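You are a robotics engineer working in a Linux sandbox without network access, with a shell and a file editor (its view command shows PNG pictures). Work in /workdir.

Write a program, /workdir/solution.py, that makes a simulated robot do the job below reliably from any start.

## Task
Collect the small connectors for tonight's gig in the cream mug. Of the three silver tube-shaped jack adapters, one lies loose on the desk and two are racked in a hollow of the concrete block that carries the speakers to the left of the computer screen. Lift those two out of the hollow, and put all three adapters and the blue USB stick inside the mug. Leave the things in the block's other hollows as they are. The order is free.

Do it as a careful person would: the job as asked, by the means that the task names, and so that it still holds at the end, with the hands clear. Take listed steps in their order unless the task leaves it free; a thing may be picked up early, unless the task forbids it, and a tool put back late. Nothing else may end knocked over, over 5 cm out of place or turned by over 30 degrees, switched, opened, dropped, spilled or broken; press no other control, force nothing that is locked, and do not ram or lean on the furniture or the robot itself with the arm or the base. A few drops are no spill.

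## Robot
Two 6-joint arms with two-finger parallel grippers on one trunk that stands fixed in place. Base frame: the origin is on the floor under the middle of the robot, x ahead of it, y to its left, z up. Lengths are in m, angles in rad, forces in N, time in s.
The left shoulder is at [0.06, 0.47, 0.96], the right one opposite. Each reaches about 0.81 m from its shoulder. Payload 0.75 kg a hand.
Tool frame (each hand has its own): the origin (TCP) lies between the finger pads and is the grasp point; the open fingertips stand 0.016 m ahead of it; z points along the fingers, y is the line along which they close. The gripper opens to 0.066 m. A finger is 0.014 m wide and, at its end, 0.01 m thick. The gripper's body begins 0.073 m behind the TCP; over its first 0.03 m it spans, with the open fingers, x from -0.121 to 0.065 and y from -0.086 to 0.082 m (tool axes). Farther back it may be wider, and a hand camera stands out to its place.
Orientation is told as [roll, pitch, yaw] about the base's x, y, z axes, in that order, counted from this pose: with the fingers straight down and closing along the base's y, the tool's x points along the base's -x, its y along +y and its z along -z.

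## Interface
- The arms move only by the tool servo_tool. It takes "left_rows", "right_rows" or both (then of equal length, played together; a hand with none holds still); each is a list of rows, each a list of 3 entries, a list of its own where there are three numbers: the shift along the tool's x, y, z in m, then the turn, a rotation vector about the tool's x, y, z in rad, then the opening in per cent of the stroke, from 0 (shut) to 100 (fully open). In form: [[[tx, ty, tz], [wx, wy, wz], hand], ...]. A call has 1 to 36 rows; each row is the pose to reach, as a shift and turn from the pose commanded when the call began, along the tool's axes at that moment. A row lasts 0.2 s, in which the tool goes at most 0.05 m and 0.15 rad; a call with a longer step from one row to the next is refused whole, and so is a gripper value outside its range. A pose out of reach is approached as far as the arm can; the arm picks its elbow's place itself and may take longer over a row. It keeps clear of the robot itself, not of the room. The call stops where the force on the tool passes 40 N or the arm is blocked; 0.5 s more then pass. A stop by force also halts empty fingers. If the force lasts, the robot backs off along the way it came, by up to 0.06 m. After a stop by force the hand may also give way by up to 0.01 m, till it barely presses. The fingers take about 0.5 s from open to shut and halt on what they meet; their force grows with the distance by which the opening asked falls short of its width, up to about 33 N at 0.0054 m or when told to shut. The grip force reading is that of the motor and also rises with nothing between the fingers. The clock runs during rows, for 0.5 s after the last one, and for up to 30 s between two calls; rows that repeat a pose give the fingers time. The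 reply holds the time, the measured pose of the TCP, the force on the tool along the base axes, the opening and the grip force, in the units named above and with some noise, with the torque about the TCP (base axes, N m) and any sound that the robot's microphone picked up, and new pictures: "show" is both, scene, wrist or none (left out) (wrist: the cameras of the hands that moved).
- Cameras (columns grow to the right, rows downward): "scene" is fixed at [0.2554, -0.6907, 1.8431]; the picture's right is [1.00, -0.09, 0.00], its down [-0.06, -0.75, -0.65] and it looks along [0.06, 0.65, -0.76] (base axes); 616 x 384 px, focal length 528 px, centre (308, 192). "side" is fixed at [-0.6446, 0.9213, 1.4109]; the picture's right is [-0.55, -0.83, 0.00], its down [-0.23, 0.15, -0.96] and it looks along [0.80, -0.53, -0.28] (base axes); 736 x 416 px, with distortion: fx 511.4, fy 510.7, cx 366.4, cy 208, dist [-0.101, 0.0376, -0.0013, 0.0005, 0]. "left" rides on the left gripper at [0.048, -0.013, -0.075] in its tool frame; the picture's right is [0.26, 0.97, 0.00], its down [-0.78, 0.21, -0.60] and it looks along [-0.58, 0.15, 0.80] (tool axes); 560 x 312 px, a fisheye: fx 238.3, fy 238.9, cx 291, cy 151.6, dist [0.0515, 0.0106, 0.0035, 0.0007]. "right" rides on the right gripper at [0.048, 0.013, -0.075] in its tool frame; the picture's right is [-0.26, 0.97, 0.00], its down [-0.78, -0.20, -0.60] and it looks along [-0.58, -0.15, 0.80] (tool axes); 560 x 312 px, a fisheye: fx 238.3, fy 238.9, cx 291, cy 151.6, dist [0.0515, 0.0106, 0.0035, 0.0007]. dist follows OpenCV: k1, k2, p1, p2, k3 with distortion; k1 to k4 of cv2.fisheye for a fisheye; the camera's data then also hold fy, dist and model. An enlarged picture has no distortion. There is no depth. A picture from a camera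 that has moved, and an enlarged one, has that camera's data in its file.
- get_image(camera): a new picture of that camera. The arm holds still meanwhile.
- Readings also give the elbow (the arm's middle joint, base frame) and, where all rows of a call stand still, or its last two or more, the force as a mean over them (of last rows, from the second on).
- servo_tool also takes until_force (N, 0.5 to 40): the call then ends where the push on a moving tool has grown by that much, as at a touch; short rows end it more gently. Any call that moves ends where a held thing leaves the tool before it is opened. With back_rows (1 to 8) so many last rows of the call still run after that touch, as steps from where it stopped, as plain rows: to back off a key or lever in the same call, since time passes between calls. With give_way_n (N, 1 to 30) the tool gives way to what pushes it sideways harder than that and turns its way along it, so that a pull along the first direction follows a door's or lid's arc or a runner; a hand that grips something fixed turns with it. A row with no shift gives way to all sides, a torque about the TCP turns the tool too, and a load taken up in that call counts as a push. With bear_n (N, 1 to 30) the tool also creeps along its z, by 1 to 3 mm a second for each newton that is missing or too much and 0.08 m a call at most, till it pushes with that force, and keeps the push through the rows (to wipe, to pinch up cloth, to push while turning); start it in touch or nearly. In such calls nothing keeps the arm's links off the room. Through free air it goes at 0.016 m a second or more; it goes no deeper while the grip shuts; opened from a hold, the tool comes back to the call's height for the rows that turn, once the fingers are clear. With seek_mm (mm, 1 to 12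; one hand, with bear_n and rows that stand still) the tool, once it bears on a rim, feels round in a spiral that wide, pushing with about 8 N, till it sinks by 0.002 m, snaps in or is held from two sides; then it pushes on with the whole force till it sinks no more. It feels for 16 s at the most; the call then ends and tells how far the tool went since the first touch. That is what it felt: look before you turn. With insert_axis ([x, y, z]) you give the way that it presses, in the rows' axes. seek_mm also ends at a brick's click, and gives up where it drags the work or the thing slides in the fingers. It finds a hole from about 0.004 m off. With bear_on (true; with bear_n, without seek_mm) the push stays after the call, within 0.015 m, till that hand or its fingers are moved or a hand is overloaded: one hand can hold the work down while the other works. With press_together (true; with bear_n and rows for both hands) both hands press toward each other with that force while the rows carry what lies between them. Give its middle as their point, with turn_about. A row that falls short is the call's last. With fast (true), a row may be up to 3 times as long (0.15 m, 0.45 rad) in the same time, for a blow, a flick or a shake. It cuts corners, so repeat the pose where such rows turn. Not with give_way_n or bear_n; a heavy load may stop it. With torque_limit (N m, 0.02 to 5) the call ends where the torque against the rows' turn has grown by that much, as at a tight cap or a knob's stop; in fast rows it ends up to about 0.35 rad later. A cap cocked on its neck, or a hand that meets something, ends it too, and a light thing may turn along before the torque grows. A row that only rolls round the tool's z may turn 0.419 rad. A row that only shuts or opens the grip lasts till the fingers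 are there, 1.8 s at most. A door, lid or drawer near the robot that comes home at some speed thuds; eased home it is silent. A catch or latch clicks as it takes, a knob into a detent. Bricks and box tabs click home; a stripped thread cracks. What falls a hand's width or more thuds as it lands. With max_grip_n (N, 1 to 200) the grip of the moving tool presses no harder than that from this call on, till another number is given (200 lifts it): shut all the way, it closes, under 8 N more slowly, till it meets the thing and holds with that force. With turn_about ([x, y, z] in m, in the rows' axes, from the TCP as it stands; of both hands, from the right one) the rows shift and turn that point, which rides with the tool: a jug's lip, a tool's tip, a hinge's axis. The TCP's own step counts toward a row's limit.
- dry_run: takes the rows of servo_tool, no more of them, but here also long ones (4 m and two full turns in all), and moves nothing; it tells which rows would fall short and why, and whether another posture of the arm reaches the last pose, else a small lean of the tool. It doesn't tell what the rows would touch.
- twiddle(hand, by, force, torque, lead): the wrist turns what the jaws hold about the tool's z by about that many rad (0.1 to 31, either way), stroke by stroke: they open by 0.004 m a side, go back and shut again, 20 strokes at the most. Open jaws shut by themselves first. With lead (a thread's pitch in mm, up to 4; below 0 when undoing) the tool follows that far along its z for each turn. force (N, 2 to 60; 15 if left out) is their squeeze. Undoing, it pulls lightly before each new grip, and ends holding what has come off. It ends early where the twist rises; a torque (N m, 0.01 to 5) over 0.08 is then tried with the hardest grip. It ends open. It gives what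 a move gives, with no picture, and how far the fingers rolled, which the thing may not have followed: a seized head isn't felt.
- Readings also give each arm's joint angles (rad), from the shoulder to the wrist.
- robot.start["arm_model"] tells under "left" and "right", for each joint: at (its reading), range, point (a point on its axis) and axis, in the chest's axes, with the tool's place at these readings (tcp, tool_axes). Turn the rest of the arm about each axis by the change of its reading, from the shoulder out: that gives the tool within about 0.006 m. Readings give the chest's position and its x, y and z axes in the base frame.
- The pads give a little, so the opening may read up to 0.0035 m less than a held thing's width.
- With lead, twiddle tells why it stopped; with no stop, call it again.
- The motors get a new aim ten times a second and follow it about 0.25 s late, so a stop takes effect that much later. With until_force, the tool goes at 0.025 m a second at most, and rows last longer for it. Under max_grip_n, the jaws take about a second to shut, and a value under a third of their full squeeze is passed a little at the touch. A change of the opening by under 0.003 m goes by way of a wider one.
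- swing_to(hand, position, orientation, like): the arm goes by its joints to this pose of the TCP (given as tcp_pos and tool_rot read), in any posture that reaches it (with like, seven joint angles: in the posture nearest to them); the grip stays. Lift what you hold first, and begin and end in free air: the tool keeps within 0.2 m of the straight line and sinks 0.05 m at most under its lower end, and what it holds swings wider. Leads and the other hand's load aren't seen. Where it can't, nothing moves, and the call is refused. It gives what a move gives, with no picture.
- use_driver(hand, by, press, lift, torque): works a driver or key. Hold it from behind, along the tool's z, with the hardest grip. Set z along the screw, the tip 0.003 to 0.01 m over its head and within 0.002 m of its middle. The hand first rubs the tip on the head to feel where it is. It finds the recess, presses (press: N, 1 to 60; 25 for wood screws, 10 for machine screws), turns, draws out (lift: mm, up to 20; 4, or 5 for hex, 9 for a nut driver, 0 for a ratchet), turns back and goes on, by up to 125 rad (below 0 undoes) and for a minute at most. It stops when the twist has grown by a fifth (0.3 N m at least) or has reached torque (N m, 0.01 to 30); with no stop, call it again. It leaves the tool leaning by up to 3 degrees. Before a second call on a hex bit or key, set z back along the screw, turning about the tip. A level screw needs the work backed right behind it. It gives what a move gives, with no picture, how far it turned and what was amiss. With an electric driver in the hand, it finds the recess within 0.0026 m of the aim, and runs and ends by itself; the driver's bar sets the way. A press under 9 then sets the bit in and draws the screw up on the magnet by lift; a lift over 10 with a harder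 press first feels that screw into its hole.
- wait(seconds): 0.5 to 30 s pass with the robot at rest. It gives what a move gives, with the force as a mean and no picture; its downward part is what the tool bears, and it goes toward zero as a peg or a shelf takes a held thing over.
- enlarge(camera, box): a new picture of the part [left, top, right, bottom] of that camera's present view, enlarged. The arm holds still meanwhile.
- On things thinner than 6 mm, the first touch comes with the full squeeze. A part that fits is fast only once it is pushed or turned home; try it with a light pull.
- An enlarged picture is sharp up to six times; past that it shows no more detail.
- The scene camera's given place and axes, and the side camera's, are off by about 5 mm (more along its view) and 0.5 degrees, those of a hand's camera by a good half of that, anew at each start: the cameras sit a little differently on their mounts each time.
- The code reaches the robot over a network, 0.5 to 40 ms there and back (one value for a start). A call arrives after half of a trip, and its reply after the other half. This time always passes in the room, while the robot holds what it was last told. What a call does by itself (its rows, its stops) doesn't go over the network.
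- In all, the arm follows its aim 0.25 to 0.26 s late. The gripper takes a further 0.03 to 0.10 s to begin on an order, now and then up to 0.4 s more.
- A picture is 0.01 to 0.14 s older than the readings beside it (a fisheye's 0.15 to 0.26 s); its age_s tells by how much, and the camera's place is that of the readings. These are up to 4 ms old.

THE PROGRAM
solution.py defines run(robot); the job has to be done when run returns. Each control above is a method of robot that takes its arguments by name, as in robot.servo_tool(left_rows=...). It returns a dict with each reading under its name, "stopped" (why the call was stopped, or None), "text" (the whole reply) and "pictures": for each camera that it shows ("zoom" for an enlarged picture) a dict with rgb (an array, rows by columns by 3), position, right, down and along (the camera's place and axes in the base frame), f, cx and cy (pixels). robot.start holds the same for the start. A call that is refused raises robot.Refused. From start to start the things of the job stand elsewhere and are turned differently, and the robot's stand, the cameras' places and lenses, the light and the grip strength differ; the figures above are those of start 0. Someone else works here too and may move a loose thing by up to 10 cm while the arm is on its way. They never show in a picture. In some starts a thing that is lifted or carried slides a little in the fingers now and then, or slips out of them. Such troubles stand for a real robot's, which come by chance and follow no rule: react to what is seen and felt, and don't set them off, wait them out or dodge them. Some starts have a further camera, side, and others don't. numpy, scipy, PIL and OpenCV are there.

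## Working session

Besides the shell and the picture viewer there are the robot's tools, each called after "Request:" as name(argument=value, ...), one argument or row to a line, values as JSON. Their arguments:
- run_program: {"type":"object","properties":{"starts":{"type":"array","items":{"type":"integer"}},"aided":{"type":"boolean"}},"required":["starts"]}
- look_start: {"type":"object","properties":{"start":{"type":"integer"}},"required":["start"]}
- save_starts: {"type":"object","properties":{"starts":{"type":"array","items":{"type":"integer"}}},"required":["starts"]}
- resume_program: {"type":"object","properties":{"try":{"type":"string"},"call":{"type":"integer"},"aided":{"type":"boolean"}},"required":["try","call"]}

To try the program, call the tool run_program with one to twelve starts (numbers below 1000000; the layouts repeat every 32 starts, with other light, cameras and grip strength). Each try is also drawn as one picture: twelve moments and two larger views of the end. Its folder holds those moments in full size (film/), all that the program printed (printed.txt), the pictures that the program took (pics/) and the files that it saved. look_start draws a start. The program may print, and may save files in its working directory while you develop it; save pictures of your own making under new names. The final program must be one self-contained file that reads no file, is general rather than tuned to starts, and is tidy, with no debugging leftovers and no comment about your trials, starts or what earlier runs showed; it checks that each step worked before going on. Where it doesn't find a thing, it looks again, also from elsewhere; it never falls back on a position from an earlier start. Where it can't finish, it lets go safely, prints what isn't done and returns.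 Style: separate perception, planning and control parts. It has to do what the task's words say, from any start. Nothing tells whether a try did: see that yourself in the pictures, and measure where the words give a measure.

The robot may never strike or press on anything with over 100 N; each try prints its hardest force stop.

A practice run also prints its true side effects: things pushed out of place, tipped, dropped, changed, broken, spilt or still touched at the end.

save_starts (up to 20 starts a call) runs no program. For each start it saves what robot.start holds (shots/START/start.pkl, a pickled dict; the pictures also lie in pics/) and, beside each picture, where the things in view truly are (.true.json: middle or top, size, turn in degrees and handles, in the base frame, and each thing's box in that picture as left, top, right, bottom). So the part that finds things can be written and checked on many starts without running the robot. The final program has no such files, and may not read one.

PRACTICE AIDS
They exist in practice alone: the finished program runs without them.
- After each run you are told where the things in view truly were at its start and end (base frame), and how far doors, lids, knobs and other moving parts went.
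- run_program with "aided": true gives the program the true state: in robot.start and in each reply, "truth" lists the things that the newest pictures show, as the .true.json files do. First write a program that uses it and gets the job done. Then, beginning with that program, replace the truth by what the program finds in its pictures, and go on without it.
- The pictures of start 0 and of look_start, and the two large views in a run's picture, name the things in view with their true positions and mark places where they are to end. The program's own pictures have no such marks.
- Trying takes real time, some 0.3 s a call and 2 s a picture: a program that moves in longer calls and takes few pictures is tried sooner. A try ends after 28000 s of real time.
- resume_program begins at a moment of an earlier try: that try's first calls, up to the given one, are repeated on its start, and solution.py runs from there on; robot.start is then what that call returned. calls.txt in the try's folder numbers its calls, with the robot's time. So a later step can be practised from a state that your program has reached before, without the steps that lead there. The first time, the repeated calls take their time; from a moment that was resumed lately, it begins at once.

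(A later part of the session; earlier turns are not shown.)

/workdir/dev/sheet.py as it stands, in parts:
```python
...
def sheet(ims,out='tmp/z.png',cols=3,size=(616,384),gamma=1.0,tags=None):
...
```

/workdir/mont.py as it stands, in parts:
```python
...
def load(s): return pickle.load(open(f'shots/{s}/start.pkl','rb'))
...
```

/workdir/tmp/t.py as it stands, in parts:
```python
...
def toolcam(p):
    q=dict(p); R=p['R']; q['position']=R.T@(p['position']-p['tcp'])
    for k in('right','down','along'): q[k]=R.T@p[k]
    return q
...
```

View /workdir/tmp/z.png

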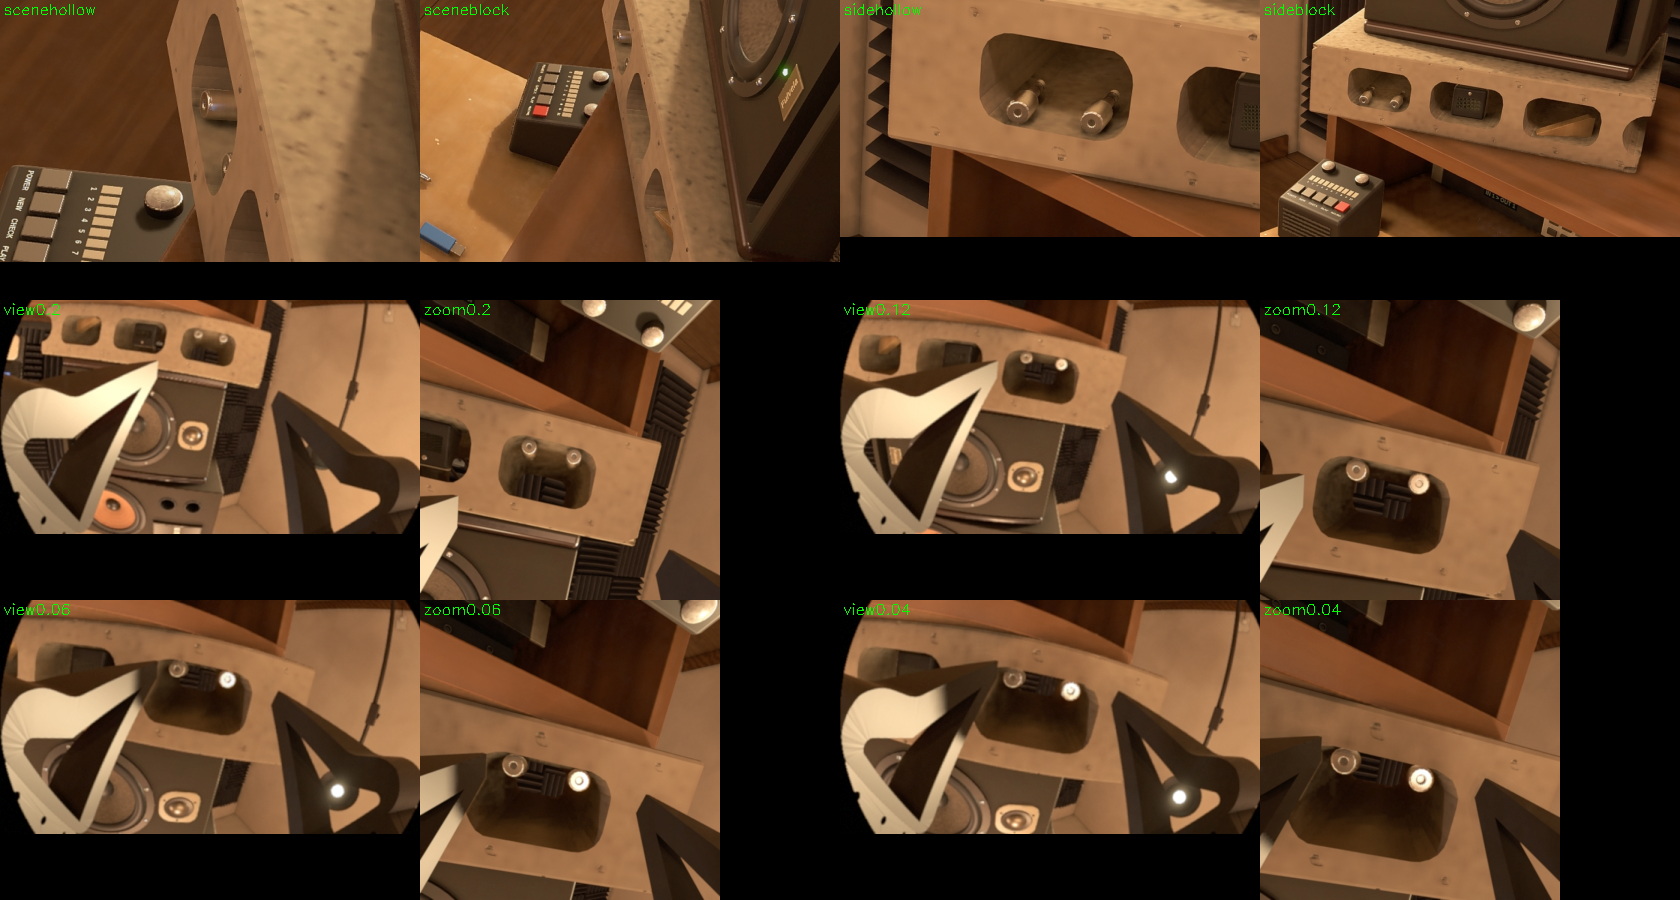

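```bash
mkdir -p /workdir/src; cd /workdir; cat > src/10_geometry.py <<'E'
"""Collect three jack adapters and a USB stick in the mug.

The left arm does the work. Its readings are a few degrees off, so every close
move is steered by the hand camera, against the outline of a known shape.
The parts are: geometry, perception, planning, control and the job itself.
Lengths are in m, angles in rad; a pose is a 4 x 4 matrix.
"""
import itertools

import cv2
import numpy as np
from scipy.spatial.transform import Rotation

# =============================================================================
# Geometry: poses, the arm, and the shapes of the hand and of the things
# =============================================================================

X, Y, Z = np.eye(3)
DEG = np.pi / 180
FINGERS_DOWN = np.diag([-1.0, 1.0, -1.0])


def unit(vector):
    return vector / np.linalg.norm(vector, axis=-1, keepdims=True)


def turn(vector):
    return Rotation.from_rotvec(vector).as_matrix()


def turn_vector(rotation):
    return Rotation.from_matrix(rotation).as_rotvec()


def pose(position=(0, 0, 0), rotation=np.eye(3)):
    matrix = np.eye(4)
    matrix[:3, :3], matrix[:3, 3] = rotation, position
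    return matrix


def nudge(change):
    """The pose for six numbers: a shift and a rotation vector."""
    return pose(change[:3], turn(change[3:6]))


def level_pose(position, heading):
    return pose(position, turn(heading * Z))


def inverse(matrix):
    return pose(-matrix[:3, 3] @ matrix[:3, :3], matrix[:3, :3].T)


def place(matrix, points):
    return np.asarray(points) @ matrix[:3, :3].T + matrix[:3, 3]


def shifted(matrix, shift):
    return pose(shift) @ matrix


def heading_of(vector):
    return np.arctan2(vector[1], vector[0])


def pointing(heading, dip, roll=0.0):
    """Tool axes with the fingers along a heading, dipped below the level.

    At roll 0 the fingers close sideways and the camera hangs below them.
    """
    return turn(heading * Z) @ turn((np.pi / 2 + dip) * Y) @ turn(roll * Z)


def lattice(*axes):
    return np.stack(np.meshgrid(*axes, indexing="ij"), -1).reshape(-1, len(axes))


def span(low, high, step):
    return np.linspace(low, high, int(round((high - low) / step)) + 1)


# --- the arm -----------------------------------------------------------------

SHOULDER = {"left": np.array([0.06, 0.47, 0.96]), "right": np.array([0.06, -0.47, 0.96])}
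UPPER_ARM = np.array([0.0596, 0.0, 0.3])
FOREARM = 0.3
WRIST_TO_TCP = 0.1997
JOINT_LOW = np.array([-3.054, -1.815, 0.035, -3.054, -1.833, -3.054])
JOINT_HIGH = np.array([3.054, 1.222, 3.107, 3.054, 2.199, 3.054])


def arm_points(joints, side="left"):
    """The elbow, the wrist and the tool pose for six joint angles."""
    upper = turn(-joints[0] * Z) @ turn(joints[1] * Y)
    fore = upper @ turn(joints[2] * Y)
    tool = fore @ turn(-joints[3] * Z) @ turn(joints[4] * Y) @ turn(-joints[5] * Z)
    elbow = SHOULDER[side] + upper @ UPPER_ARM
    wrist = elbow + FOREARM * fore[:, 2]
    return elbow, wrist, pose(wrist + WRIST_TO_TCP * tool[:, 2], tool)


def tool_pose(joints, side="left"):
    return arm_points(joints, side)[2]


def joint_angles(tool, side="left"):
    """The joint angles of the elbow-up posture for a tool pose, or None."""
    wrist = tool[:3, 3] - WRIST_TO_TCP * tool[:3, 2] - SHOULDER[side]
    upper = np.linalg.norm(UPPER_ARM)
    cosine = (wrist @ wrist - upper ** 2 - FOREARM ** 2) / (2 * upper * FOREARM)
    if abs(cosine) > 1:
        return None
    bend, crank = np.arccos(cosine), np.arctan2(UPPER_ARM[0], UPPER_ARM[2])
    lean = (np.arctan2(np.hypot(*wrist[:2]), wrist[2])
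            - np.arctan2(FOREARM * np.sin(bend), upper + FOREARM * cosine))
    heading = heading_of(wrist)
    rest = (turn(heading * Z) @ turn((lean + bend) * Y)).T @ tool[:3, :3]
    return np.array([-heading, lean - crank, bend + crank, -np.arctan2(rest[1, 2], rest[0, 2]),
                     np.arccos(np.clip(rest[2, 2], -1, 1)), -np.arctan2(rest[2, 1], -rest[2, 0])])


# --- the hand (tool frame) ---------------------------------------------------

STROKE = 0.066
TIP = np.array([0.0063, 0.0, 0.016])        # midway between the fingertips
TIP_HALF_WIDTH = 0.005
HEEL = TIP + TIP_HALF_WIDTH * X             # the tips' corner on the camera's side


def finger_edge(back, opening, finger, camera_side, outer):
    """Points on one of a finger's four long edges, so far back from its tip."""
    back = np.asarray(back, float)
    x = TIP_HALF_WIDTH + 0.193 * back if camera_side else -TIP_HALF_WIDTH - 0.382 * back
    y = 0.0005 + 0.436 * back if outer else -0.0003 + 0.106 * back
    return TIP + np.column_stack([x, finger * (opening / 2 + y), -back])


def finger_points(opening, finger):
    """Points all over the hull of one finger."""
    back = span(0, 0.054, 0.003)
    edges = [finger_edge(back, opening, finger, *kind)
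             for kind in itertools.product((True, False), repeat=2)]
    root = lattice((-0.0315, 0.0232), (0.007, 0.017, 0.027), (-0.061, -0.066, -0.071))
    foot = lattice((-0.028, 0.014), (0.008, 0.027), (-0.078, -0.087))
    return np.vstack(edges + [TIP + (np.vstack([root, foot]) + opening / 2 * Y) * [1, finger, 1]])


# --- the block (its frame: x into the hollows, y to the left, z up; the origin
#     is on the floor of the leftmost hollow, in the middle of its mouth) ------

HOLLOWS = ((0.0, 0.0407), (-0.1082, 0.0425), (-0.2173, 0.0412))     # middle, half width
HOLLOW_HEIGHT = 0.0498
HOLLOW_FILLET = 0.0167
BLOCK_SIDES = (-0.305, 0.0916)
BLOCK_FOOT, BLOCK_TOP = -0.022, 0.070


def hollow_outline(middle, half_width, step=0.003):
    """The mouth of a hollow, as a closed run of points."""
    corners = []
    for quarter, (left, up) in enumerate(((1, 1), (-1, 1), (-1, -1), (1, -1))):
        angle = np.linspace(quarter, quarter + 1, 12) * np.pi / 2
        centre = np.array([left * (half_width - HOLLOW_FILLET), up * (HOLLOW_HEIGHT / 2 - HOLLOW_FILLET)])
        corners.append(centre + HOLLOW_FILLET * np.column_stack([np.cos(angle), np.sin(angle)]))
    loop = np.vstack(corners + corners[:1])[:49] + [middle, HOLLOW_HEIGHT / 2]
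    run = np.r_[0, np.cumsum(np.linalg.norm(np.diff(loop, axis=0), axis=1))]
    at = np.arange(0, run[-1], step)
    return np.column_stack([0 * at, np.interp(at, run, loop[:, 0]), np.interp(at, run, loop[:, 1])])
E
cat > src/20_camera.py <<'E'


# =============================================================================
# Perception
# =============================================================================

class View:
    """A picture with its camera. Hand pictures also know the hand's pose and opening."""

    def __init__(self, picture, hand=None, opening=None, mount=np.eye(4)):
        self.rgb = np.asarray(picture["rgb"], np.float32)
        self.smooth = cv2.GaussianBlur(self.rgb, (0, 0), 0.7)
        axes = np.column_stack([picture[name] for name in ("right", "down", "along")])
        self.camera = pose(picture["position"], axes) @ mount
        self.focal = np.array([picture["f"], picture.get("fy", picture["f"])])
        self.centre = np.array([picture["cx"], picture["cy"]])
        self.model, self.dist = picture.get("model"), picture.get("dist")
        self.size = np.array(self.rgb.shape[1::-1])
        self.hand, self.opening = hand, opening

    def pixels(self, points):
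        x, y, z = np.moveaxis((points - self.camera[:3, 3]) @ self.camera[:3, :3], -1, 0)
        if self.model == "fisheye":
            radius = np.hypot(x, y) + 1e-12
            angle = np.minimum(np.arctan2(radius, z), 1.5)
            scale = angle * np.polyval(np.r_[self.dist[::-1], 1], angle ** 2) / radius
            a, b = x * scale, y * scale
        else:
            a, b = x / np.maximum(z, 1e-4), y / np.maximum(z, 1e-4)
            if self.model == "radial":
                k1, k2, p1, p2, k3 = self.dist
                r2 = np.minimum(a * a + b * b, 1.5)
                scale = np.polyval([k3, k2, k1, 1], r2)
                a, b = (a * scale + 2 * p1 * a * b + p2 * (r2 + 2 * a * a),
                        b * scale + 2 * p2 * a * b + p1 * (r2 + 2 * b * b))
        return np.stack([a, b], -1) * self.focal + self.centre

    def colours(self, pixels, image=None):
        flat = pixels.reshape(-1, pixels.shape[-2], 2).astype(np.float32)
        image = self.smooth if image is None else image
        values = cv2.remap(image, flat, None, cv2.INTER_LINEAR, borderMode=cv2.BORDER_REPLICATE)
        return values.reshape(pixels.shape[:-1] + image.shape[2:])

    def inside(self, pixels):
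        fits = ((pixels > 2) & (pixels < self.size - 3)).all(-1)
        if self.model == "fisheye":
            fits &= np.linalg.norm((pixels - self.centre) / self.focal, axis=-1) < 1.12
        return fits

    @functools.cached_property
    def finger_mask(self):
        mask = np.zeros(self.rgb.shape[:2], np.uint8)
        if self.hand is not None:
            for finger in (1, -1):
                points = finger_points(self.opening, finger)
                wedge, root = points[points[:, 2] > -0.04], points[points[:, 2] < -0.03]
                for part in (wedge, root):
                    corners = np.clip(self.pixels(place(self.hand, part)), -3e4, 3e4).astype(np.int32)
                    cv2.fillConvexPoly(mask, cv2.convexHull(corners), 255)
            mask = cv2.dilate(mask, np.ones((5, 5), np.uint8))
        return mask

    def shows(self, pixels):
        """Which pixels are in the picture and not behind the fingers."""
        return self.inside(pixels) & (self.colours(pixels, self.finger_mask) == 0)


def normals_of(curves):
    tangent = unit(np.concatenate([np.gradient(curve, axis=-2) for curve in curves], -2) + 1e-12)
    return np.stack([tangent[..., 1], -tangent[..., 0]], -1)


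def colour_step(before, after):
    """The strength of an edge of any colour, from 0 to 1."""
    change = np.linalg.norm(after - before, axis=-1)
    return change / (change + 12 + 0.1 * np.linalg.norm(after + before, axis=-1))


def rising_step(before, after):
    """The strength of an edge from dark to bright, from 0 to 1."""
    change = np.maximum((after - before).sum(-1), 0)
    return change / (change + 20 + 0.1 * (after + before).sum(-1))


def find_edges(view, curves, reach, step, masked):
    """The strongest edge across each point of the curves: place, normal and weight."""
    points, normals = np.vstack(curves), normals_of(curves)
    offsets = np.arange(-reach - 1, reach + 1.01, 0.25)
    profile = view.colours(points[:, None] + offsets[:, None] * normals[:, None])
    before, after, offsets = profile[:, :-8], profile[:, 8:], offsets[4:-4]
    strength = step(before, after)
    change = np.linalg.norm(after - before, axis=-1) * (strength > 0)
    peaks = np.zeros_like(change, bool)
    peaks[:, 1:-1] = (change[:, 1:-1] >= change[:, :-2]) & (change[:, 1:-1] > change[:, 2:])
    merit = peaks * strength * (1 - 0.4 * (offsets / reach) ** 2)
    found = points + offsets[merit.argmax(1), None] * normals
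    seen = view.shows(found) if masked else view.inside(found)
    return found, normals, np.minimum(merit.max(1) / 0.4, 1) * seen, seen


def fit_outline(views, outline, spread, reaches, step=colour_step, start=None, masked=True):
    """Fit parameters so that outline(view, parameters), curves in pixels, lies on edges.

    spread is how far each parameter is expected to be from zero; reaches are the
    search distances of the rounds, as angles. Gives the parameters and the share of
    the visible outline that lies on an edge.
    """
    spread = np.asarray(spread, float)
    values = np.zeros(len(spread)) if start is None else np.array(start, float)

    def points_at(parameters):
        return np.vstack([curve for view in views for curve in outline(view, parameters)])

    for reach in reaches:
        parts = [find_edges(view, outline(view, values), max(1.5, reach * view.focal[0]), step, masked)
                 for view in views]
        found, normals, weight, seen = (np.concatenate(column) for column in zip(*parts))
        slack = np.concatenate([np.full(len(part[0]), max(0.5, reach * view.focal[0] / 3))
                                for view, part in zip(views, parts)])
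        here = points_at(values)
        miss = ((found - here) * normals).sum(1) / slack
        slope = np.column_stack([((points_at(values + 1e-3 * change) - here) * normals).sum(1) * 1e3 / slack
                                 for change in np.diag(spread)])
        move = np.zeros(len(spread))
        for _ in range(6):
            trust = 0.25 * weight / (1 + (miss - slope @ move) ** 2) ** 2
            move = np.linalg.solve((slope.T * trust) @ slope + np.eye(len(spread)),
                                   slope.T @ (trust * miss) - values / spread)
        values = values + move * spread
    agrees = weight * (np.abs(miss - slope @ move) < 1.5)
    return values, agrees.sum() / max(seen.sum(), 0.25 * len(seen))


def edge_support(view, curves, gap=1.0, step=colour_step, masked=True):
    """The mean edge strength along curves, which may hold many guesses at once."""
    points, normals = np.concatenate(curves, -2), normals_of(curves)
    seen = view.shows(points) if masked else view.inside(points)
    strength = step(view.colours(points - gap * normals), view.colours(points + gap * normals))
    return (strength * seen).sum(-1) / np.maximum(seen.sum(-1), 0.6 * seen.shape[-1])


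# --- the hand camera's mount -------------------------------------------------

def finger_outline(opening):
    """The edges of the fingers that the hand camera sees against the background."""
    curves = []
    for finger in (1, -1):
        curves.append(finger_edge(span(0.002, 0.04, 0.002), opening, finger, True, True))
        if opening > 0.015:
            curves.append(finger_edge(span(0.002, 0.05, 0.002), opening, finger, False, False))
        if opening > 0.03 or finger > 0:
            corners = [finger_edge([0], opening, finger, side, False)[0] for side in (True, False)]
            curves.append(np.linspace(*corners, 8)[1:-1])
    return curves


def find_mount(views):
    """How the hand camera really sits, from the fingers: a correction and its merit."""
    def outline(view, change):
        undo = view.camera @ inverse(nudge(change)) @ inverse(view.camera)
        return [view.pixels(place(undo @ view.hand, curve)) for curve in finger_outline(view.opening)]

    shifts = lattice(*[span(-0.009, 0.009, 0.001)] * 3)
    support = sum(edge_support(view, [view.pixels(place(view.hand, curve) - (shifts @ view.camera[:3, :3].T)[:, None])
                                      for curve in finger_outline(view.opening)], 1.5, masked=False)
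                  for view in views)
    best = shifts[np.argmax(support)]
    change, merit = fit_outline(views, outline, [0.003] * 3 + [0.004] * 3, (0.012, 0.008, 0.006, 0.006),
                                start=np.r_[best, 0, 0, 0], masked=False)
    return nudge(change), merit
E
sed -i 's/^import itertools/import functools\nimport itertools/' src/10_geometry.py
cat > dev/load.py <<'E'
import glob,pickle,sys,time,json
sys.path.insert(0,'/workdir/dev'); from sheet import sheet
for _f in sorted(glob.glob('/workdir/src/*.py')): exec(compile(open(_f).read(),_f,'exec'))
np.set_printoptions(precision=4,suppress=True,linewidth=170)
def oldview(p,mount=np.eye(4)): return View(p,pose(p['tcp'],p['R']),p['open'],mount)
def readpose(r,side='left'): return pose(r[side+'_tcp_pos'],Rotation.from_euler('xyz',r[side+'_tool_rot']).as_matrix()@FINGERS_DOWN)
def six(T): return np.r_[T[:3,3]*1e3,turn_vector(T[:3,:3])/DEG].round(1)
def draw(v,curves,k=2,col=(0,255,0),im=None,gamma=1,r=1):
    if im is None: im=cv2.resize((255*(v.rgb/255)**gamma).astype(np.uint8),None,fx=k,fy=k,interpolation=cv2.INTER_CUBIC)
    for u in np.vstack(curves):
        if np.all(abs(u)<1e4): cv2.circle(im,tuple(np.round((u+.5)*k-.5).astype(int).tolist()),r,col,-1)
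    return im
E
cat > tmp/a.py <<'E'
exec(open('/workdir/dev/load.py').read())
for s in (3,10,14):
    d=pickle.load(open(f'runs/007_start{s}/data.pkl','rb')); P={p['tag']:p for p in d['pics']}
    for tags in (['g100'],['g30'],['g100','g30'],['g100','g60','g30','z100','z30']):
        t=time.time(); M,m=find_mount([oldview(P[k]) for k in tags]); v=oldview(P['g100'],M)
        print(s,tags,six(M),round(m,2),place(inverse(v.camera)@v.hand,TIP)*1e3,round(time.time()-t,1))
A=[]
for s in range(32):
    r=pickle.load(open(f'shots/{s}/start.pkl','rb'))
    v=View(r['pictures']['left'],readpose(r),r['left_opening']); M,m=find_mount([v]); print(s,six(M),round(m,2),six(inverse(v.hand)@v.camera)[:3],v.focal,v.centre); A.append(np.r_[six(M),m])
A=np.array(A); print(A.mean(0),A.std(0))
E
python3 tmp/a.py
```

```text
3 ['g100'] [ 0.2  0.8  5.   0.1  0.1 -0. ] 0.83 [  0.9236 -19.3077  94.316 ] 0.4
3 ['g30'] [ 0.3  0.8  4.2  0.1  0.1 -0. ] 0.95 [  0.8301 -19.3806  95.0538] 0.3
3 ['g100', 'g30'] [0.4 0.7 5.1 0.1 0.  0. ] 0.88 [  0.8391 -19.2188  94.24  ] 0.7
3 ['g100', 'g60', 'g30', 'z100', 'z30'] [ 0.3  0.8  5.1  0.2  0.1 -0. ] 0.87 [  0.8608 -19.1387  94.2681] 1.6
10 ['g100'] [ 0.7  1.1 -2.9 -0.   0.1  0.1] 0.8 [  0.6442 -19.5038 101.3022] 0.4
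10 ['g30'] [ 0.9  1.1 -2.7 -0.   0.1 -0. ] 0.96 [  0.4743 -19.5548 101.0938] 0.5
10 ['g100', 'g30'] [ 0.9  1.1 -2.8 -0.   0.   0.1] 0.85 [  0.482  -19.5299 101.2498] 1.0
10 ['g100', 'g60', 'g30', 'z100', 'z30'] [ 0.8  1.3 -3.   0.1 -0.  -0. ] 0.83 [  0.6818 -19.5275 101.4867] 2.1
14 ['g100'] [-0.3 -3.5  4.5  0.   0.1 -0. ] 0.77 [  1.8912 -14.9543  95.2572] 0.5
14 ['g30'] [ 0.5 -2.3  2.7  0.1  0.  -0. ] 0.85 [  1.264  -16.0077  97.0756] 0.4
14 ['g100', 'g30'] [ 0.5 -2.   1.2  0.   0.1  0. ] 0.65 [  1.1514 -16.3785  98.5389] 0.7
14 ['g100', 'g60', 'g30', 'z100', 'z30'] [ 0.1 -2.8  4.   0.1 -0.  -0.2] 0.62 [  1.7244 -15.4128  95.8267] 1.8
0 [-1.3 -3.4 -0.3  0.   0.1  0.1] 0.77 [ 48.4 -12.1 -74.1] [238.3 238.9] [291.  151.6]
1 [-1.5 -1.  -3.2  0.   0.1  0.2] 0.8 [ 49.1 -12.9 -73.9] [238.3 238.9] [291.  151.6]
2 [ 0.  -0.6 -2.   0.   0.1  0.1] 0.88 [ 48.1 -13.1 -74.3] [238.3 238.9] [291.  151.6]
3 [ 0.7  1.5  3.6  0.   0.1 -0. ] 0.74 [ 48.5 -13.  -74.1] [238.3 238.9] [291.  151.6]
4 [ 2.3 -1.4 -2.5  0.1  0.1  0.1] 0.87 [ 48.1 -13.5 -74.4] [238.3 238.9] [291.  151.6]
5 [ 2.8 -0.6  0.7  0.   0.1 -0. ] 0.8 [ 48.5 -13.2 -74.3] [238.3 238.9] [291.  151.6]
6 [ 2.3 -2.  -4.   0.1  0.1 -0.1] 0.84 [ 47.5 -12.9 -74. ] [238.3 238.9] [291.  151.6]
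7 [ 0.1 -2.4 -3.4  0.   0.1 -0. ] 0.76 [ 48.4 -13.5 -74.2] [238.3 238.9] [291.  151.6]
8 [-1.7 -0.3  3.6  0.   0.1 -0.1] 0.81 [ 48.9 -13.  -74.3] [238.3 238.9] [291.  151.6]
9 [ 2.3 -2.3  0.6  0.1  0.1 -0. ] 0.82 [ 47.8 -13.4 -73.8] [238.3 238.9] [291.  151.6]
10 [ 0.2  0.7 -3.6 -0.   0.1  0. ] 0.86 [ 47.8 -11.8 -74. ] [238.3 238.9] [291.  151.6]
11 [ 0.8  0.9 -5.6  0.   0.1  0.1] 0.81 [ 48.2 -12.1 -74. ] [238.3 238.9] [291.  151.6]
12 [ 4.2  0.1 -4.7  0.   0.1 -0.1] 0.93 [ 48.8 -13.3 -74.4] [238.3 238.9] [291.  151.6]
13 [ 2.4 -0.2  0.8 -0.   0.1 -0.1] 0.83 [ 47.8 -12.3 -74.2] [238.3 238.9] [291.  151.6]
14 [ 0.4 -2.8  2.2  0.   0.1 -0.2] 0.74 [ 48.2 -13.6 -74. ] [238.3 238.9] [291.  151.6]
15 [ 1.3  1.5 -4.4  0.   0.1  0.1] 0.87 [ 48.3 -13.3 -74.4] [238.3 238.9] [291.  151.6]
16 [ 0.8 -1.2 -1.5  0.1  0.   0.1] 0.7 [ 47.5 -12.8 -74.2] [238.3 238.9] [291.  151.6]
17 [ 0.8 -1.5 -1.5  0.   0.1  0.2] 0.82 [ 48.3 -12.2 -74.1] [238.3 238.9] [291.  151.6]
18 [ 4.3 -1.1 -3.5 -0.   0.1 -0. ] 0.78 [ 47.7 -13.1 -74.3] [238.3 238.9] [291.  151.6]
19 [ 2.  -2.6  5.5  0.1  0.  -0.2] 0.76 [ 47.7 -13.  -74.3] [238.3 238.9] [291.  151.6]
20 [-1.4 -4.5 -3.1  0.1  0.1 -0.2] 0.9 [ 48.2 -12.  -74. ] [238.3 238.9] [291.  151.6]
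21 [-2.2 -0.1 -1.2  0.   0.1 -0.1] 0.81 [ 48.3 -11.8 -74.3] [238.3 238.9] [291.  151.6]
22 [-2.2 -5.7 -1.8  0.1  0.   0.1] 0.85 [ 48.2 -12.1 -74. ] [238.3 238.9] [291.  151.6]
23 [ 0.5  0.2 -0.1  0.   0.1  0. ] 0.8 [ 48.2 -13.3 -74.2] [238.3 238.9] [291.  151.6]
24 [-0.2 -2.4 -1.7  0.1  0.  -0.2] 0.87 [ 48.2 -12.3 -74.4] [238.3 238.9] [291.  151.6]
25 [ 1.7 -1.4  2.4  0.   0.1  0.1] 0.88 [ 48.9 -13.2 -74.3] [238.3 238.9] [291.  151.6]
26 [ 1.6  0.3 -9.6  0.   0.1 -0.1] 0.79 [ 48.2 -12.4 -73.7] [238.3 238.9] [291.  151.6]
27 [-0.2 -5.1 -6.3  0.1  0.1 -0.1] 0.73 [ 47.7 -12.6 -74.2] [238.3 238.9] [291.  151.6]
28 [ 0.3 -1.1  2.5  0.   0.1 -0.1] 0.72 [ 48.  -12.4 -74.4] [238.3 238.9] [291.  151.6]
29 [ 2.6 -1.9  6.7  0.   0.   0.1] 0.84 [ 48.8 -12.3 -74.2] [238.3 238.9] [291.  151.6]
30 [ 3.1 -1.8 -5.3  0.1  0.1  0. ] 0.76 [ 48.3 -13.5 -74.4] [238.3 238.9] [291.  151.6]
31 [ 4.2 -4.2  3.6  0.1  0.  -0.1] 0.61 [ 48.7 -12.3 -74.4] [238.3 238.9] [291.  151.6]
[ 0.9688 -1.45   -1.1594  0.0344  0.0813 -0.0125  0.8058] [1.7874 1.7745 3.6105 0.0475 0.039  0.1139 0.0646]
```

```bash
cd /workdir; cat > tmp/a.py <<'E'
exec(open('/workdir/dev/load.py').read())
G=[];V=[]
for s in range(32):
    r=pickle.load(open(f'shots/{s}/start.pkl','rb'))
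    v=View(r['pictures']['left'],readpose(r),r['left_opening']); V.append(v); G.append(inverse(v.hand)@v.camera)
G=np.array(G); Rm=Rotation.from_matrix(G[:,:3,:3]).mean(); print(G[:,:3,3].mean(0),G[:,:3,3].std(0),Rm.as_rotvec(),Rm.as_matrix().T,np.degrees((Rm.inv()*Rotation.from_matrix(G[:,:3,:3])).as_rotvec().std(0)))
N=pose([.0482,-.0127,-.0742],Rm.as_matrix())
for s,v in enumerate(V):
    v.camera=v.hand@N; M,m=find_mount([v]); print(s,(M[:3,3]*1e3).round(2),(turn_vector(M[:3,:3])/DEG).round(2),round(m,2),v.opening)
g=np.mean([np.hypot(*np.gradient(np.log(v.smooth.sum(2)+30))) for v in V],0)
cv2.imwrite('tmp/z.png',cv2.resize(np.clip(g*900,0,255).astype(np.uint8),None,fx=2,fy=2))
E
python3 tmp/a.py
```

```text
[ 0.0482 -0.0128 -0.0742] [0.0004 0.0006 0.0002] [-0.5441 -0.418   1.2644] [[ 0.256   0.9667 -0.0006]
 [-0.7759  0.2052 -0.5966]
 [-0.5766  0.1532  0.8025]] [0.0648 0.0566 0.0587]
0 [-0.57 -3.44 -0.24] [0.02 0.05 0.15] 0.75 0.066
1 [-1.53 -1.89 -3.51] [0.04 0.08 0.16] 0.81 0.0661
2 [-0.4  -0.63 -2.05] [0.06 0.06 0.06] 0.86 0.0659
3 [0.41 1.17 3.43] [ 0.03  0.06 -0.04] 0.78 0.0658
4 [ 1.36 -1.59 -2.65] [0.09 0.08 0.1 ] 0.88 0.0661
5 [ 2.27 -0.98  0.41] [0.05 0.1  0.03] 0.84 0.0659
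6 [ 1.83 -1.61 -3.53] [ 0.08  0.09 -0.17] 0.87 0.0658
7 [-0.51 -2.54 -3.76] [0.02 0.09 0.06] 0.78 0.0658
8 [-1.71 -0.69  3.02] [ 0.04  0.06 -0.09] 0.82 0.0659
9 [ 1.54 -2.27  0.97] [0.05 0.08 0.01] 0.85 0.0659
10 [ 0.81  1.06 -3.08] [-0.    0.07 -0.02] 0.87 0.0659
11 [ 1.44  0.99 -5.43] [ 0.02  0.09 -0.03] 0.79 0.0662
12 [ 3.84 -0.39 -5.3 ] [ 0.03  0.11 -0.1 ] 0.93 0.0659
13 [2.67 0.19 1.01] [-0.06  0.11 -0.04] 0.81 0.0663
14 [ 3.4  -4.28  5.94] [0.06 0.03 0.06] 0.46 0.0657
15 [ 0.72  1.41 -4.68] [0.05 0.1  0.06] 0.89 0.0657
16 [ 0.49 -0.99 -0.97] [0.05 0.01 0.07] 0.68 0.0659
17 [ 1.22 -1.47 -1.42] [0.06 0.07 0.16] 0.83 0.0659
18 [ 3.8  -0.68 -3.32] [ 0.01  0.11 -0.  ] 0.77 0.066
19 [ 1.47 -2.19  5.67] [ 0.08  0.03 -0.16] 0.8 0.0662
20 [-0.63 -4.43 -2.9 ] [ 0.09  0.09 -0.12] 0.9 0.0658
21 [-1.35  0.05 -1.14] [ 0.01  0.09 -0.12] 0.81 0.0663
22 [-1.52 -5.71 -1.65] [0.09 0.04 0.06] 0.85 0.0658
23 [-0.13  0.18 -0.2 ] [0.05 0.06 0.05] 0.8 0.0659
24 [ 0.22 -2.12 -1.93] [ 0.07  0.05 -0.24] 0.88 0.0659
25 [ 1.49 -1.84  1.9 ] [0.05 0.09 0.04] 0.87 0.066
26 [ 2.04 -0.19 -9.06] [ 0.03  0.09 -0.09] 0.78 0.066
27 [-0.27 -4.67 -6.1 ] [ 0.07  0.05 -0.08] 0.79 0.0659
28 [ 0.57 -0.75  2.36] [ 0.01  0.08 -0.08] 0.69 0.066
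29 [ 3.06 -2.33  6.44] [0.07 0.01 0.05] 0.83 0.0662
30 [ 2.27 -1.88 -5.68] [ 0.05  0.05 -0.01] 0.79 0.0661
31 [ 2.8  -2.69 -4.75] [ 0.09  0.05 -0.18] 0.78 0.0661
```

View /workdir/tmp/z.png

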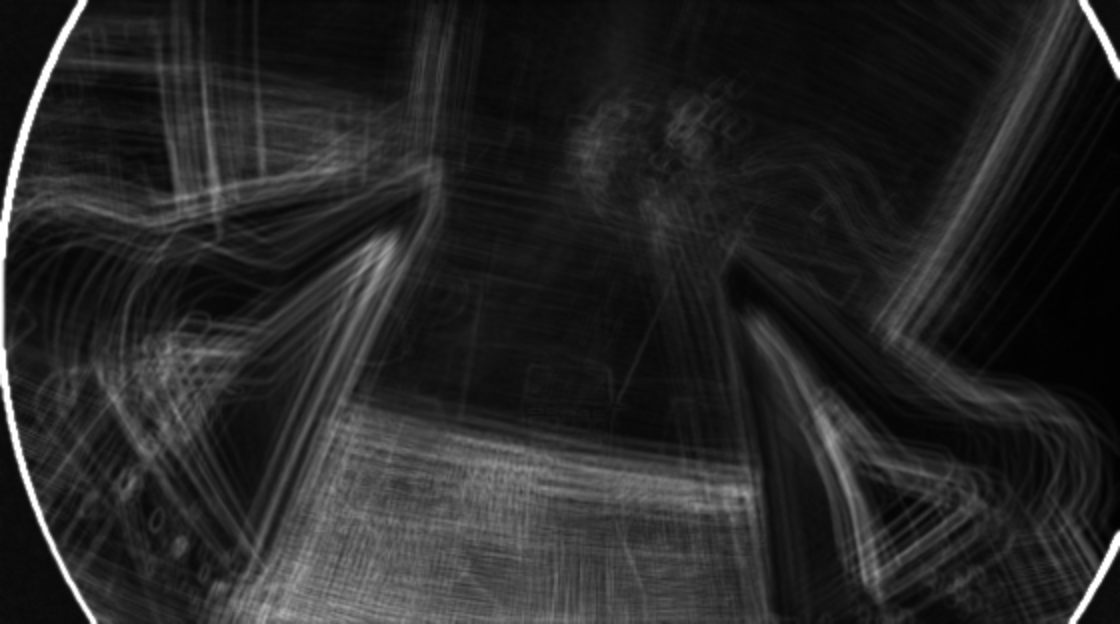

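```bash
cd /workdir; sed -i 's/TIP = np.array(\[0.0063/TIP = np.array([0.0043/' src/10_geometry.py; cat > tmp/a.py <<'E'
exec(open('/workdir/dev/load.py').read())
d=pickle.load(open(f'runs/007_start14/data.pkl','rb')); P={p['tag']:p for p in d['pics']}
ims=[]
for k in ('g100','g30'):
    M,m=find_mount([oldview(P[k])]); print(six(M),m,P[k]['open'])
    for kk in (k,'z'+k[1:]):
        v=oldview(P[kk],M); ims.append(draw(v,[v.pixels(place(v.hand,c)) for c in finger_outline(v.opening)],gamma=.7,k=2,r=2))
sheet(ims,cols=2,size=(800,450))
E
python3 tmp/a.py
```

```text
[-0.8 -1.9  5.7  0.   0.1 -0. ] 0.7671284671824157 0.0657
[-0.  -0.7  3.4  0.1 -0.  -0. ] 0.817505361960718 0.0198
```

View /workdir/tmp/z.png

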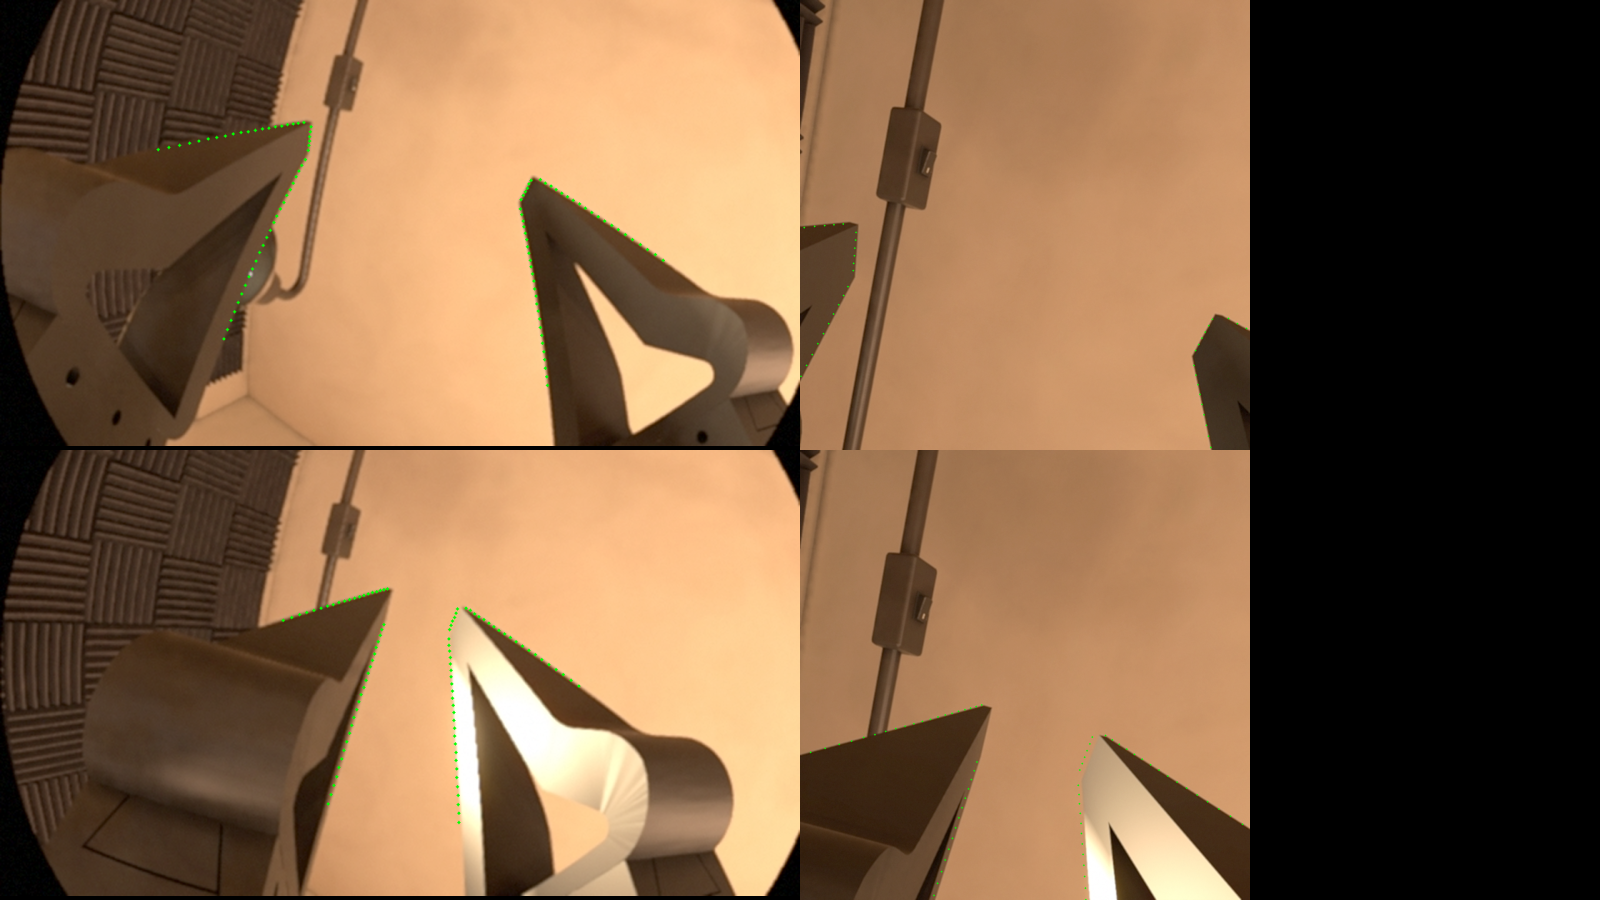

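```bash
cd /workdir; cat > tmp/a.py <<'E'
exec(open('/workdir/dev/load.py').read())
for s in (3,10,14):
  d=pickle.load(open(f'runs/007_start{s}/data.pkl','rb')); P={p['tag']:p for p in d['pics']}
  print(s,[ (k,p['open']) for k,p in P.items()])
  for tags in (['g100'],['g60'],['g30'],['g100','g60','g30','z100','z30']):
    views=[oldview(P[k]) for k in tags]
    def outline(view, change):
        undo = view.camera @ inverse(nudge(change)) @ inverse(view.camera)
        return [view.pixels(place(undo @ view.hand, curve)) for curve in finger_outline(view.opening+change[6])]
    M,m=find_mount(views)
    c,m=fit_outline(views,outline,[.004]*3+[.03]*3+[.001],(.02,.012,.012,.008,.008,.006,.006),start=np.r_[M[:3,3],0,0,0,0],masked=False)
    M=nudge(c); v=oldview(P['g100'],M)
    print(s,tags,(c[:3]*1e3).round(1),(c[3:6]/DEG).round(2),(c[6]*1e3).round(2),round(m,2),(place(inverse(v.camera)@v.hand,TIP)*1e3).round(1))
E
python3 tmp/a.py
```

```text
3 [('g100', 0.0658), ('z100', 0.0658), ('g60', 0.0399), ('g30', 0.02), ('z30', 0.02), ('g0', 0.0), ('z0', 0.0)]
3 ['g100'] [-1.   2.9  5.2] [0.33 0.47 0.04] 0.65 0.88 [  0.9 -19.5  95.4]
3 ['g60'] [-0.9  2.6  4.9] [ 0.22  0.52 -0.03] 0.47 0.96 [  0.8 -19.3  95.6]
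3 ['g30'] [-1.1  3.3  3.2] [ 0.34  0.62 -0.27] 0.49 0.98 [  0.9 -19.9  97.3]
3 ['g100', 'g60', 'g30', 'z100', 'z30'] [-0.2  2.5  6.1] [0.36 0.07 0.01] 0.07 0.87 [  0.8 -19.1  94.4]
10 [('g100', 0.0659), ('z100', 0.0659), ('g60', 0.0398), ('g30', 0.02), ('z30', 0.02), ('g0', 0.0001), ('z0', 0.0001)]
10 ['g100'] [-0.8  2.2 -1.3] [-0.25  0.61  0.15] -0.08 0.86 [  0.6 -19.4 100.8]
10 ['g60'] [-0.6  2.  -1.2] [-0.21  0.55 -0.04] -0.18 0.94 [  0.6 -19.2 100.7]
10 ['g30'] [-0.9  2.2 -0.3] [-0.12  0.82 -0.27] -0.27 0.97 [  0.5 -19.3  99.8]
10 ['g100', 'g60', 'g30', 'z100', 'z30'] [ 0.5  3.  -2. ] [ 0.17 -0.1  -0.05] 0.01 0.84 [  0.7 -19.5 101.6]
14 [('g100', 0.0657), ('z100', 0.0657), ('g60', 0.04), ('g30', 0.0198), ('z30', 0.0198), ('g0', 0.0), ('z0', 0.0)]
14 ['g100'] [-2.1 -1.6  4.7] [ 0.03  0.78 -0.2 ] 0.68 0.89 [  2.1 -15.3  96.3]
14 ['g60'] [-1.9 -1.1  3.9] [ 0.06  0.89 -0.3 ] 0.66 0.89 [  1.7 -15.7  97.1]
14 ['g30'] [-0.5 -0.   1.3] [ 0.21  0.25 -0.1 ] 0.56 0.87 [  1.3 -16.5  99.7]
14 ['g100', 'g60', 'g30', 'z100', 'z30'] [ 0.4 -0.6  4.7] [ 0.5  -0.55 -0.37] 0.35 0.69 [  1.8 -15.4  96.3]
```

```bash
cd /workdir; cat > tmp/a.py <<'E'
exec(open('/workdir/dev/load.py').read())
for r in ('006_start6','006_start32','006_start48','007_start3','007_start10','007_start14'):
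    d=pickle.load(open(f'runs/{r}/data.pkl','rb')); C=[]
    for l in d['log']:
        if l[0]=='mark': C=[]
        elif l[0]=='q': T=readpose(l[4]); q=joint_angles(T); C.append((joint_angles(pose(l[2],l[3]))-q,q))
        elif l[0]=='end':
            lag=np.array([c[0] for c in C])*1e3; a=lag[:3].mean(0); b=lag[3:6].mean(0); q=C[-1][1]; e,w,T=arm_points(q); S=SHOULDER['left']
            h=unit((w-S)*[1,1,0]); m=w+.1*T[:3,2]
            print(r,'centre',((a+b)/2).round(1),'band',(abs(a-b)/2).round(1),'lever',np.round([(e-S)@h,(w-S)@h,(m-S)@h,(m-e)@h],2))
E
python3 tmp/a.py; python3 - <<'E'
import pickle
for s in range(32):
    r=pickle.load(open(f'/workdir/shots/{s}/start.pkl','rb')); print(s,r['left_tcp_pos'],r['right_tcp_pos'],'side' in r['pictures'],[round(x,2) for x in r['pictures']['scene']['position']],end=' | ' if s%2==0 else '\n')
E
```

```text
006_start6 centre [ 1.  -3.8 -2.2  0.2  1.2  2.1] band [ 2.  14.4  6.5  2.2  6.6  2.4] lever [0.08 0.38 0.37 0.3 ]
006_start6 centre [ -2.  -21.4  -9.2  13.1  -4.3  -6.5] band [ 2.5 19.5  6.9  3.7  4.   0.1] lever [0.23 0.52 0.55 0.32]
006_start6 centre [ -1.7 -22.4  -3.3  17.6  -5.1  -7.2] band [ 2.6 19.4  7.   3.5  5.4  0.3] lever [0.2  0.49 0.52 0.32]
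006_start32 centre [ 0.8 -5.7  1.8 -2.2 -2.   2. ] band [ 2.  13.6  4.5  2.5  6.2  2.8] lever [0.08 0.38 0.37 0.29]
006_start32 centre [ -3.5 -19.9  -7.1  11.5  -7.7  -4.7] band [ 2.1 16.6  4.5  3.8  4.4  3.2] lever [0.17 0.45 0.46 0.29]
006_start32 centre [ -2.5 -18.6  -6.2  21.6  -5.4 -11.5] band [ 1.  16.1  5.6  5.   3.9  2.4] lever [0.16 0.42 0.45 0.29]
006_start48 centre [ 2.7 -3.8 -3.1 -1.1  0.9  1.2] band [ 0.3 12.3  8.2  4.1  0.4  3.4] lever [-0.01  0.27  0.27  0.29]
006_start48 centre [ -2.6 -17.6  -4.1  12.7  -5.5  -4.7] band [ 1.5 16.2  4.6  2.8  3.4  0.7] lever [0.12 0.38 0.46 0.35]
006_start48 centre [ -1.4 -15.2  -6.8  21.9   3.3 -12. ] band [ 4.1 18.7  5.8  4.2  6.3  8.1] lever [0.11 0.37 0.42 0.31]
007_start3 centre [-0.2 -4.5 -8.2 -6.4  2.  -0. ] band [4.3 6.8 8.8 3.1 0.9 1.5] lever [-0.14  0.16  0.2   0.33]
007_start10 centre [-1.3 -2.  -9.6 -5.9 -1.5  0.4] band [2.1 9.9 7.9 2.4 0.9 2.7] lever [-0.14  0.16  0.2   0.34]
007_start14 centre [ 1.4 -6.5 -5.7 -6.5  0.9  1.5] band [0.9 9.2 6.7 4.1 3.9 0.4] lever [-0.14  0.16  0.2   0.34]
0 [0.3573, 0.6808, 1.0688] [0.2599, -0.129, 1.1025] True [np.float64(0.26), np.float64(-0.69), np.float64(1.84)] | 1 [0.2991, 0.7459, 1.0712] [0.2831, -0.0619, 1.0806] True [np.float64(0.59), np.float64(-0.42), np.float64(1.5)]
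2 [0.2815, 0.753, 1.1026] [0.2838, -0.0588, 1.0805] True [np.float64(-0.33), np.float64(0.77), np.float64(1.94)] | 3 [0.3615, 0.6757, 1.071] [0.3601, -0.2642, 1.0815] True [np.float64(0.23), np.float64(-0.32), np.float64(1.74)]
4 [0.3158, 0.7307, 1.0699] [0.2641, -0.1192, 1.0819] True [np.float64(0.14), np.float64(-0.2), np.float64(1.72)] | 5 [0.3532, 0.6873, 1.067] [0.3087, -0.1739, 1.122] True [np.float64(0.03), np.float64(0.61), np.float64(1.76)]
6 [0.348, 0.6944, 1.0701] [0.2637, -0.1204, 1.0813] True [np.float64(0.27), np.float64(-0.44), np.float64(1.53)] | 7 [0.3706, 0.6614, 1.0681] [0.3394, -0.284, 1.1048] True [np.float64(-0.01), np.float64(0.63), np.float64(1.72)]
8 [0.2114, 0.6933, 1.1492] [0.3003, -0.4703, 1.1584] True [np.float64(0.38), np.float64(-0.55), np.float64(1.87)] | 9 [0.3012, 0.7441, 1.07] [0.2744, -0.0932, 1.1126] True [np.float64(0.53), np.float64(-0.39), np.float64(1.62)]
10 [0.3115, 0.7343, 1.0699] [0.2717, -0.1008, 1.0803] True [np.float64(0.46), np.float64(-0.35), np.float64(1.63)] | 11 [0.3358, 0.7083, 1.0678] [0.2705, -0.1039, 1.0813] True [np.float64(-0.23), np.float64(0.66), np.float64(1.61)]
12 [0.3503, 0.6906, 1.0679] [0.2662, -0.1151, 1.0815] True [np.float64(0.16), np.float64(-0.17), np.float64(1.77)] | 13 [0.2645, 0.6433, 1.1134] [0.3079, -0.1756, 1.1209] True [np.float64(-0.19), np.float64(0.73), np.float64(1.98)]
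14 [0.344, 0.6985, 1.0675] [0.3142, -0.1636, 1.1011] True [np.float64(0.48), np.float64(-0.47), np.float64(1.54)] | 15 [0.312, 0.7342, 1.07] [0.2795, -0.0784, 1.0807] True [np.float64(-0.1), np.float64(0.66), np.float64(1.72)]
16 [0.145, 0.7256, 1.1508] [0.3008, -0.4697, 1.1583] True [np.float64(-0.18), np.float64(0.69), np.float64(1.81)] | 17 [0.2924, 0.7505, 1.0707] [0.2809, -0.0731, 1.1139] True [np.float64(0.45), np.float64(-0.27), np.float64(1.7)]
18 [0.327, 0.7184, 1.0688] [0.2729, -0.0983, 1.0811] True [np.float64(-0.22), np.float64(0.66), np.float64(1.58)] | 19 [0.3294, 0.716, 1.0702] [0.3131, -0.1658, 1.0818] True [np.float64(0.73), np.float64(-0.38), np.float64(1.56)]
20 [0.2936, 0.299, 1.1571] [0.3008, -0.4704, 1.1586] True [np.float64(0.29), np.float64(-0.64), np.float64(1.76)] | 21 [0.3703, 0.6637, 1.0987] [0.3063, -0.178, 1.0816] True [np.float64(0.47), np.float64(-0.48), np.float64(1.57)]
22 [0.3154, 0.7304, 1.0671] [0.2679, -0.1107, 1.0817] True [np.float64(0.57), np.float64(-0.44), np.float64(1.56)] | 23 [0.3466, 0.6957, 1.0702] [0.3021, -0.184, 1.1249] True [np.float64(0.45), np.float64(-0.49), np.float64(1.56)]
24 [0.3887, 0.6289, 1.0681] [0.3029, -0.2888, 1.1634] True [np.float64(-0.06), np.float64(-0.52), np.float64(1.46)] | 25 [0.2846, 0.0582, 1.0805] [0.3379, -0.2473, 1.1029] True [np.float64(0.43), np.float64(-0.65), np.float64(1.4)]
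26 [0.3232, 0.7224, 1.0674] [0.2728, -0.0983, 1.0811] True [np.float64(0.35), np.float64(-0.39), np.float64(1.6)] | 27 [0.3281, 0.7169, 1.0652] [0.2751, -0.0911, 1.0806] True [np.float64(-0.01), np.float64(0.83), np.float64(1.63)]
28 [0.3603, 0.677, 1.0661] [0.2875, -0.2075, 1.1324] True [np.float64(0.44), np.float64(-0.41), np.float64(1.69)] | 29 [0.3276, 0.7195, 1.1046] [0.2692, -0.1063, 1.0812] True [np.float64(0.54), np.float64(-0.32), np.float64(1.69)]
30 [0.3319, 0.7138, 1.0702] [0.3154, -0.1607, 1.1068] True [np.float64(-0.03), np.float64(-0.38), np.float64(1.47)] | 31 [0.2517, 0.6588, 1.1207] [0.2661, -0.116, 1.1218] True [np.float64(-0.08), np.float64(0.59), np.float64(1.7)]
```

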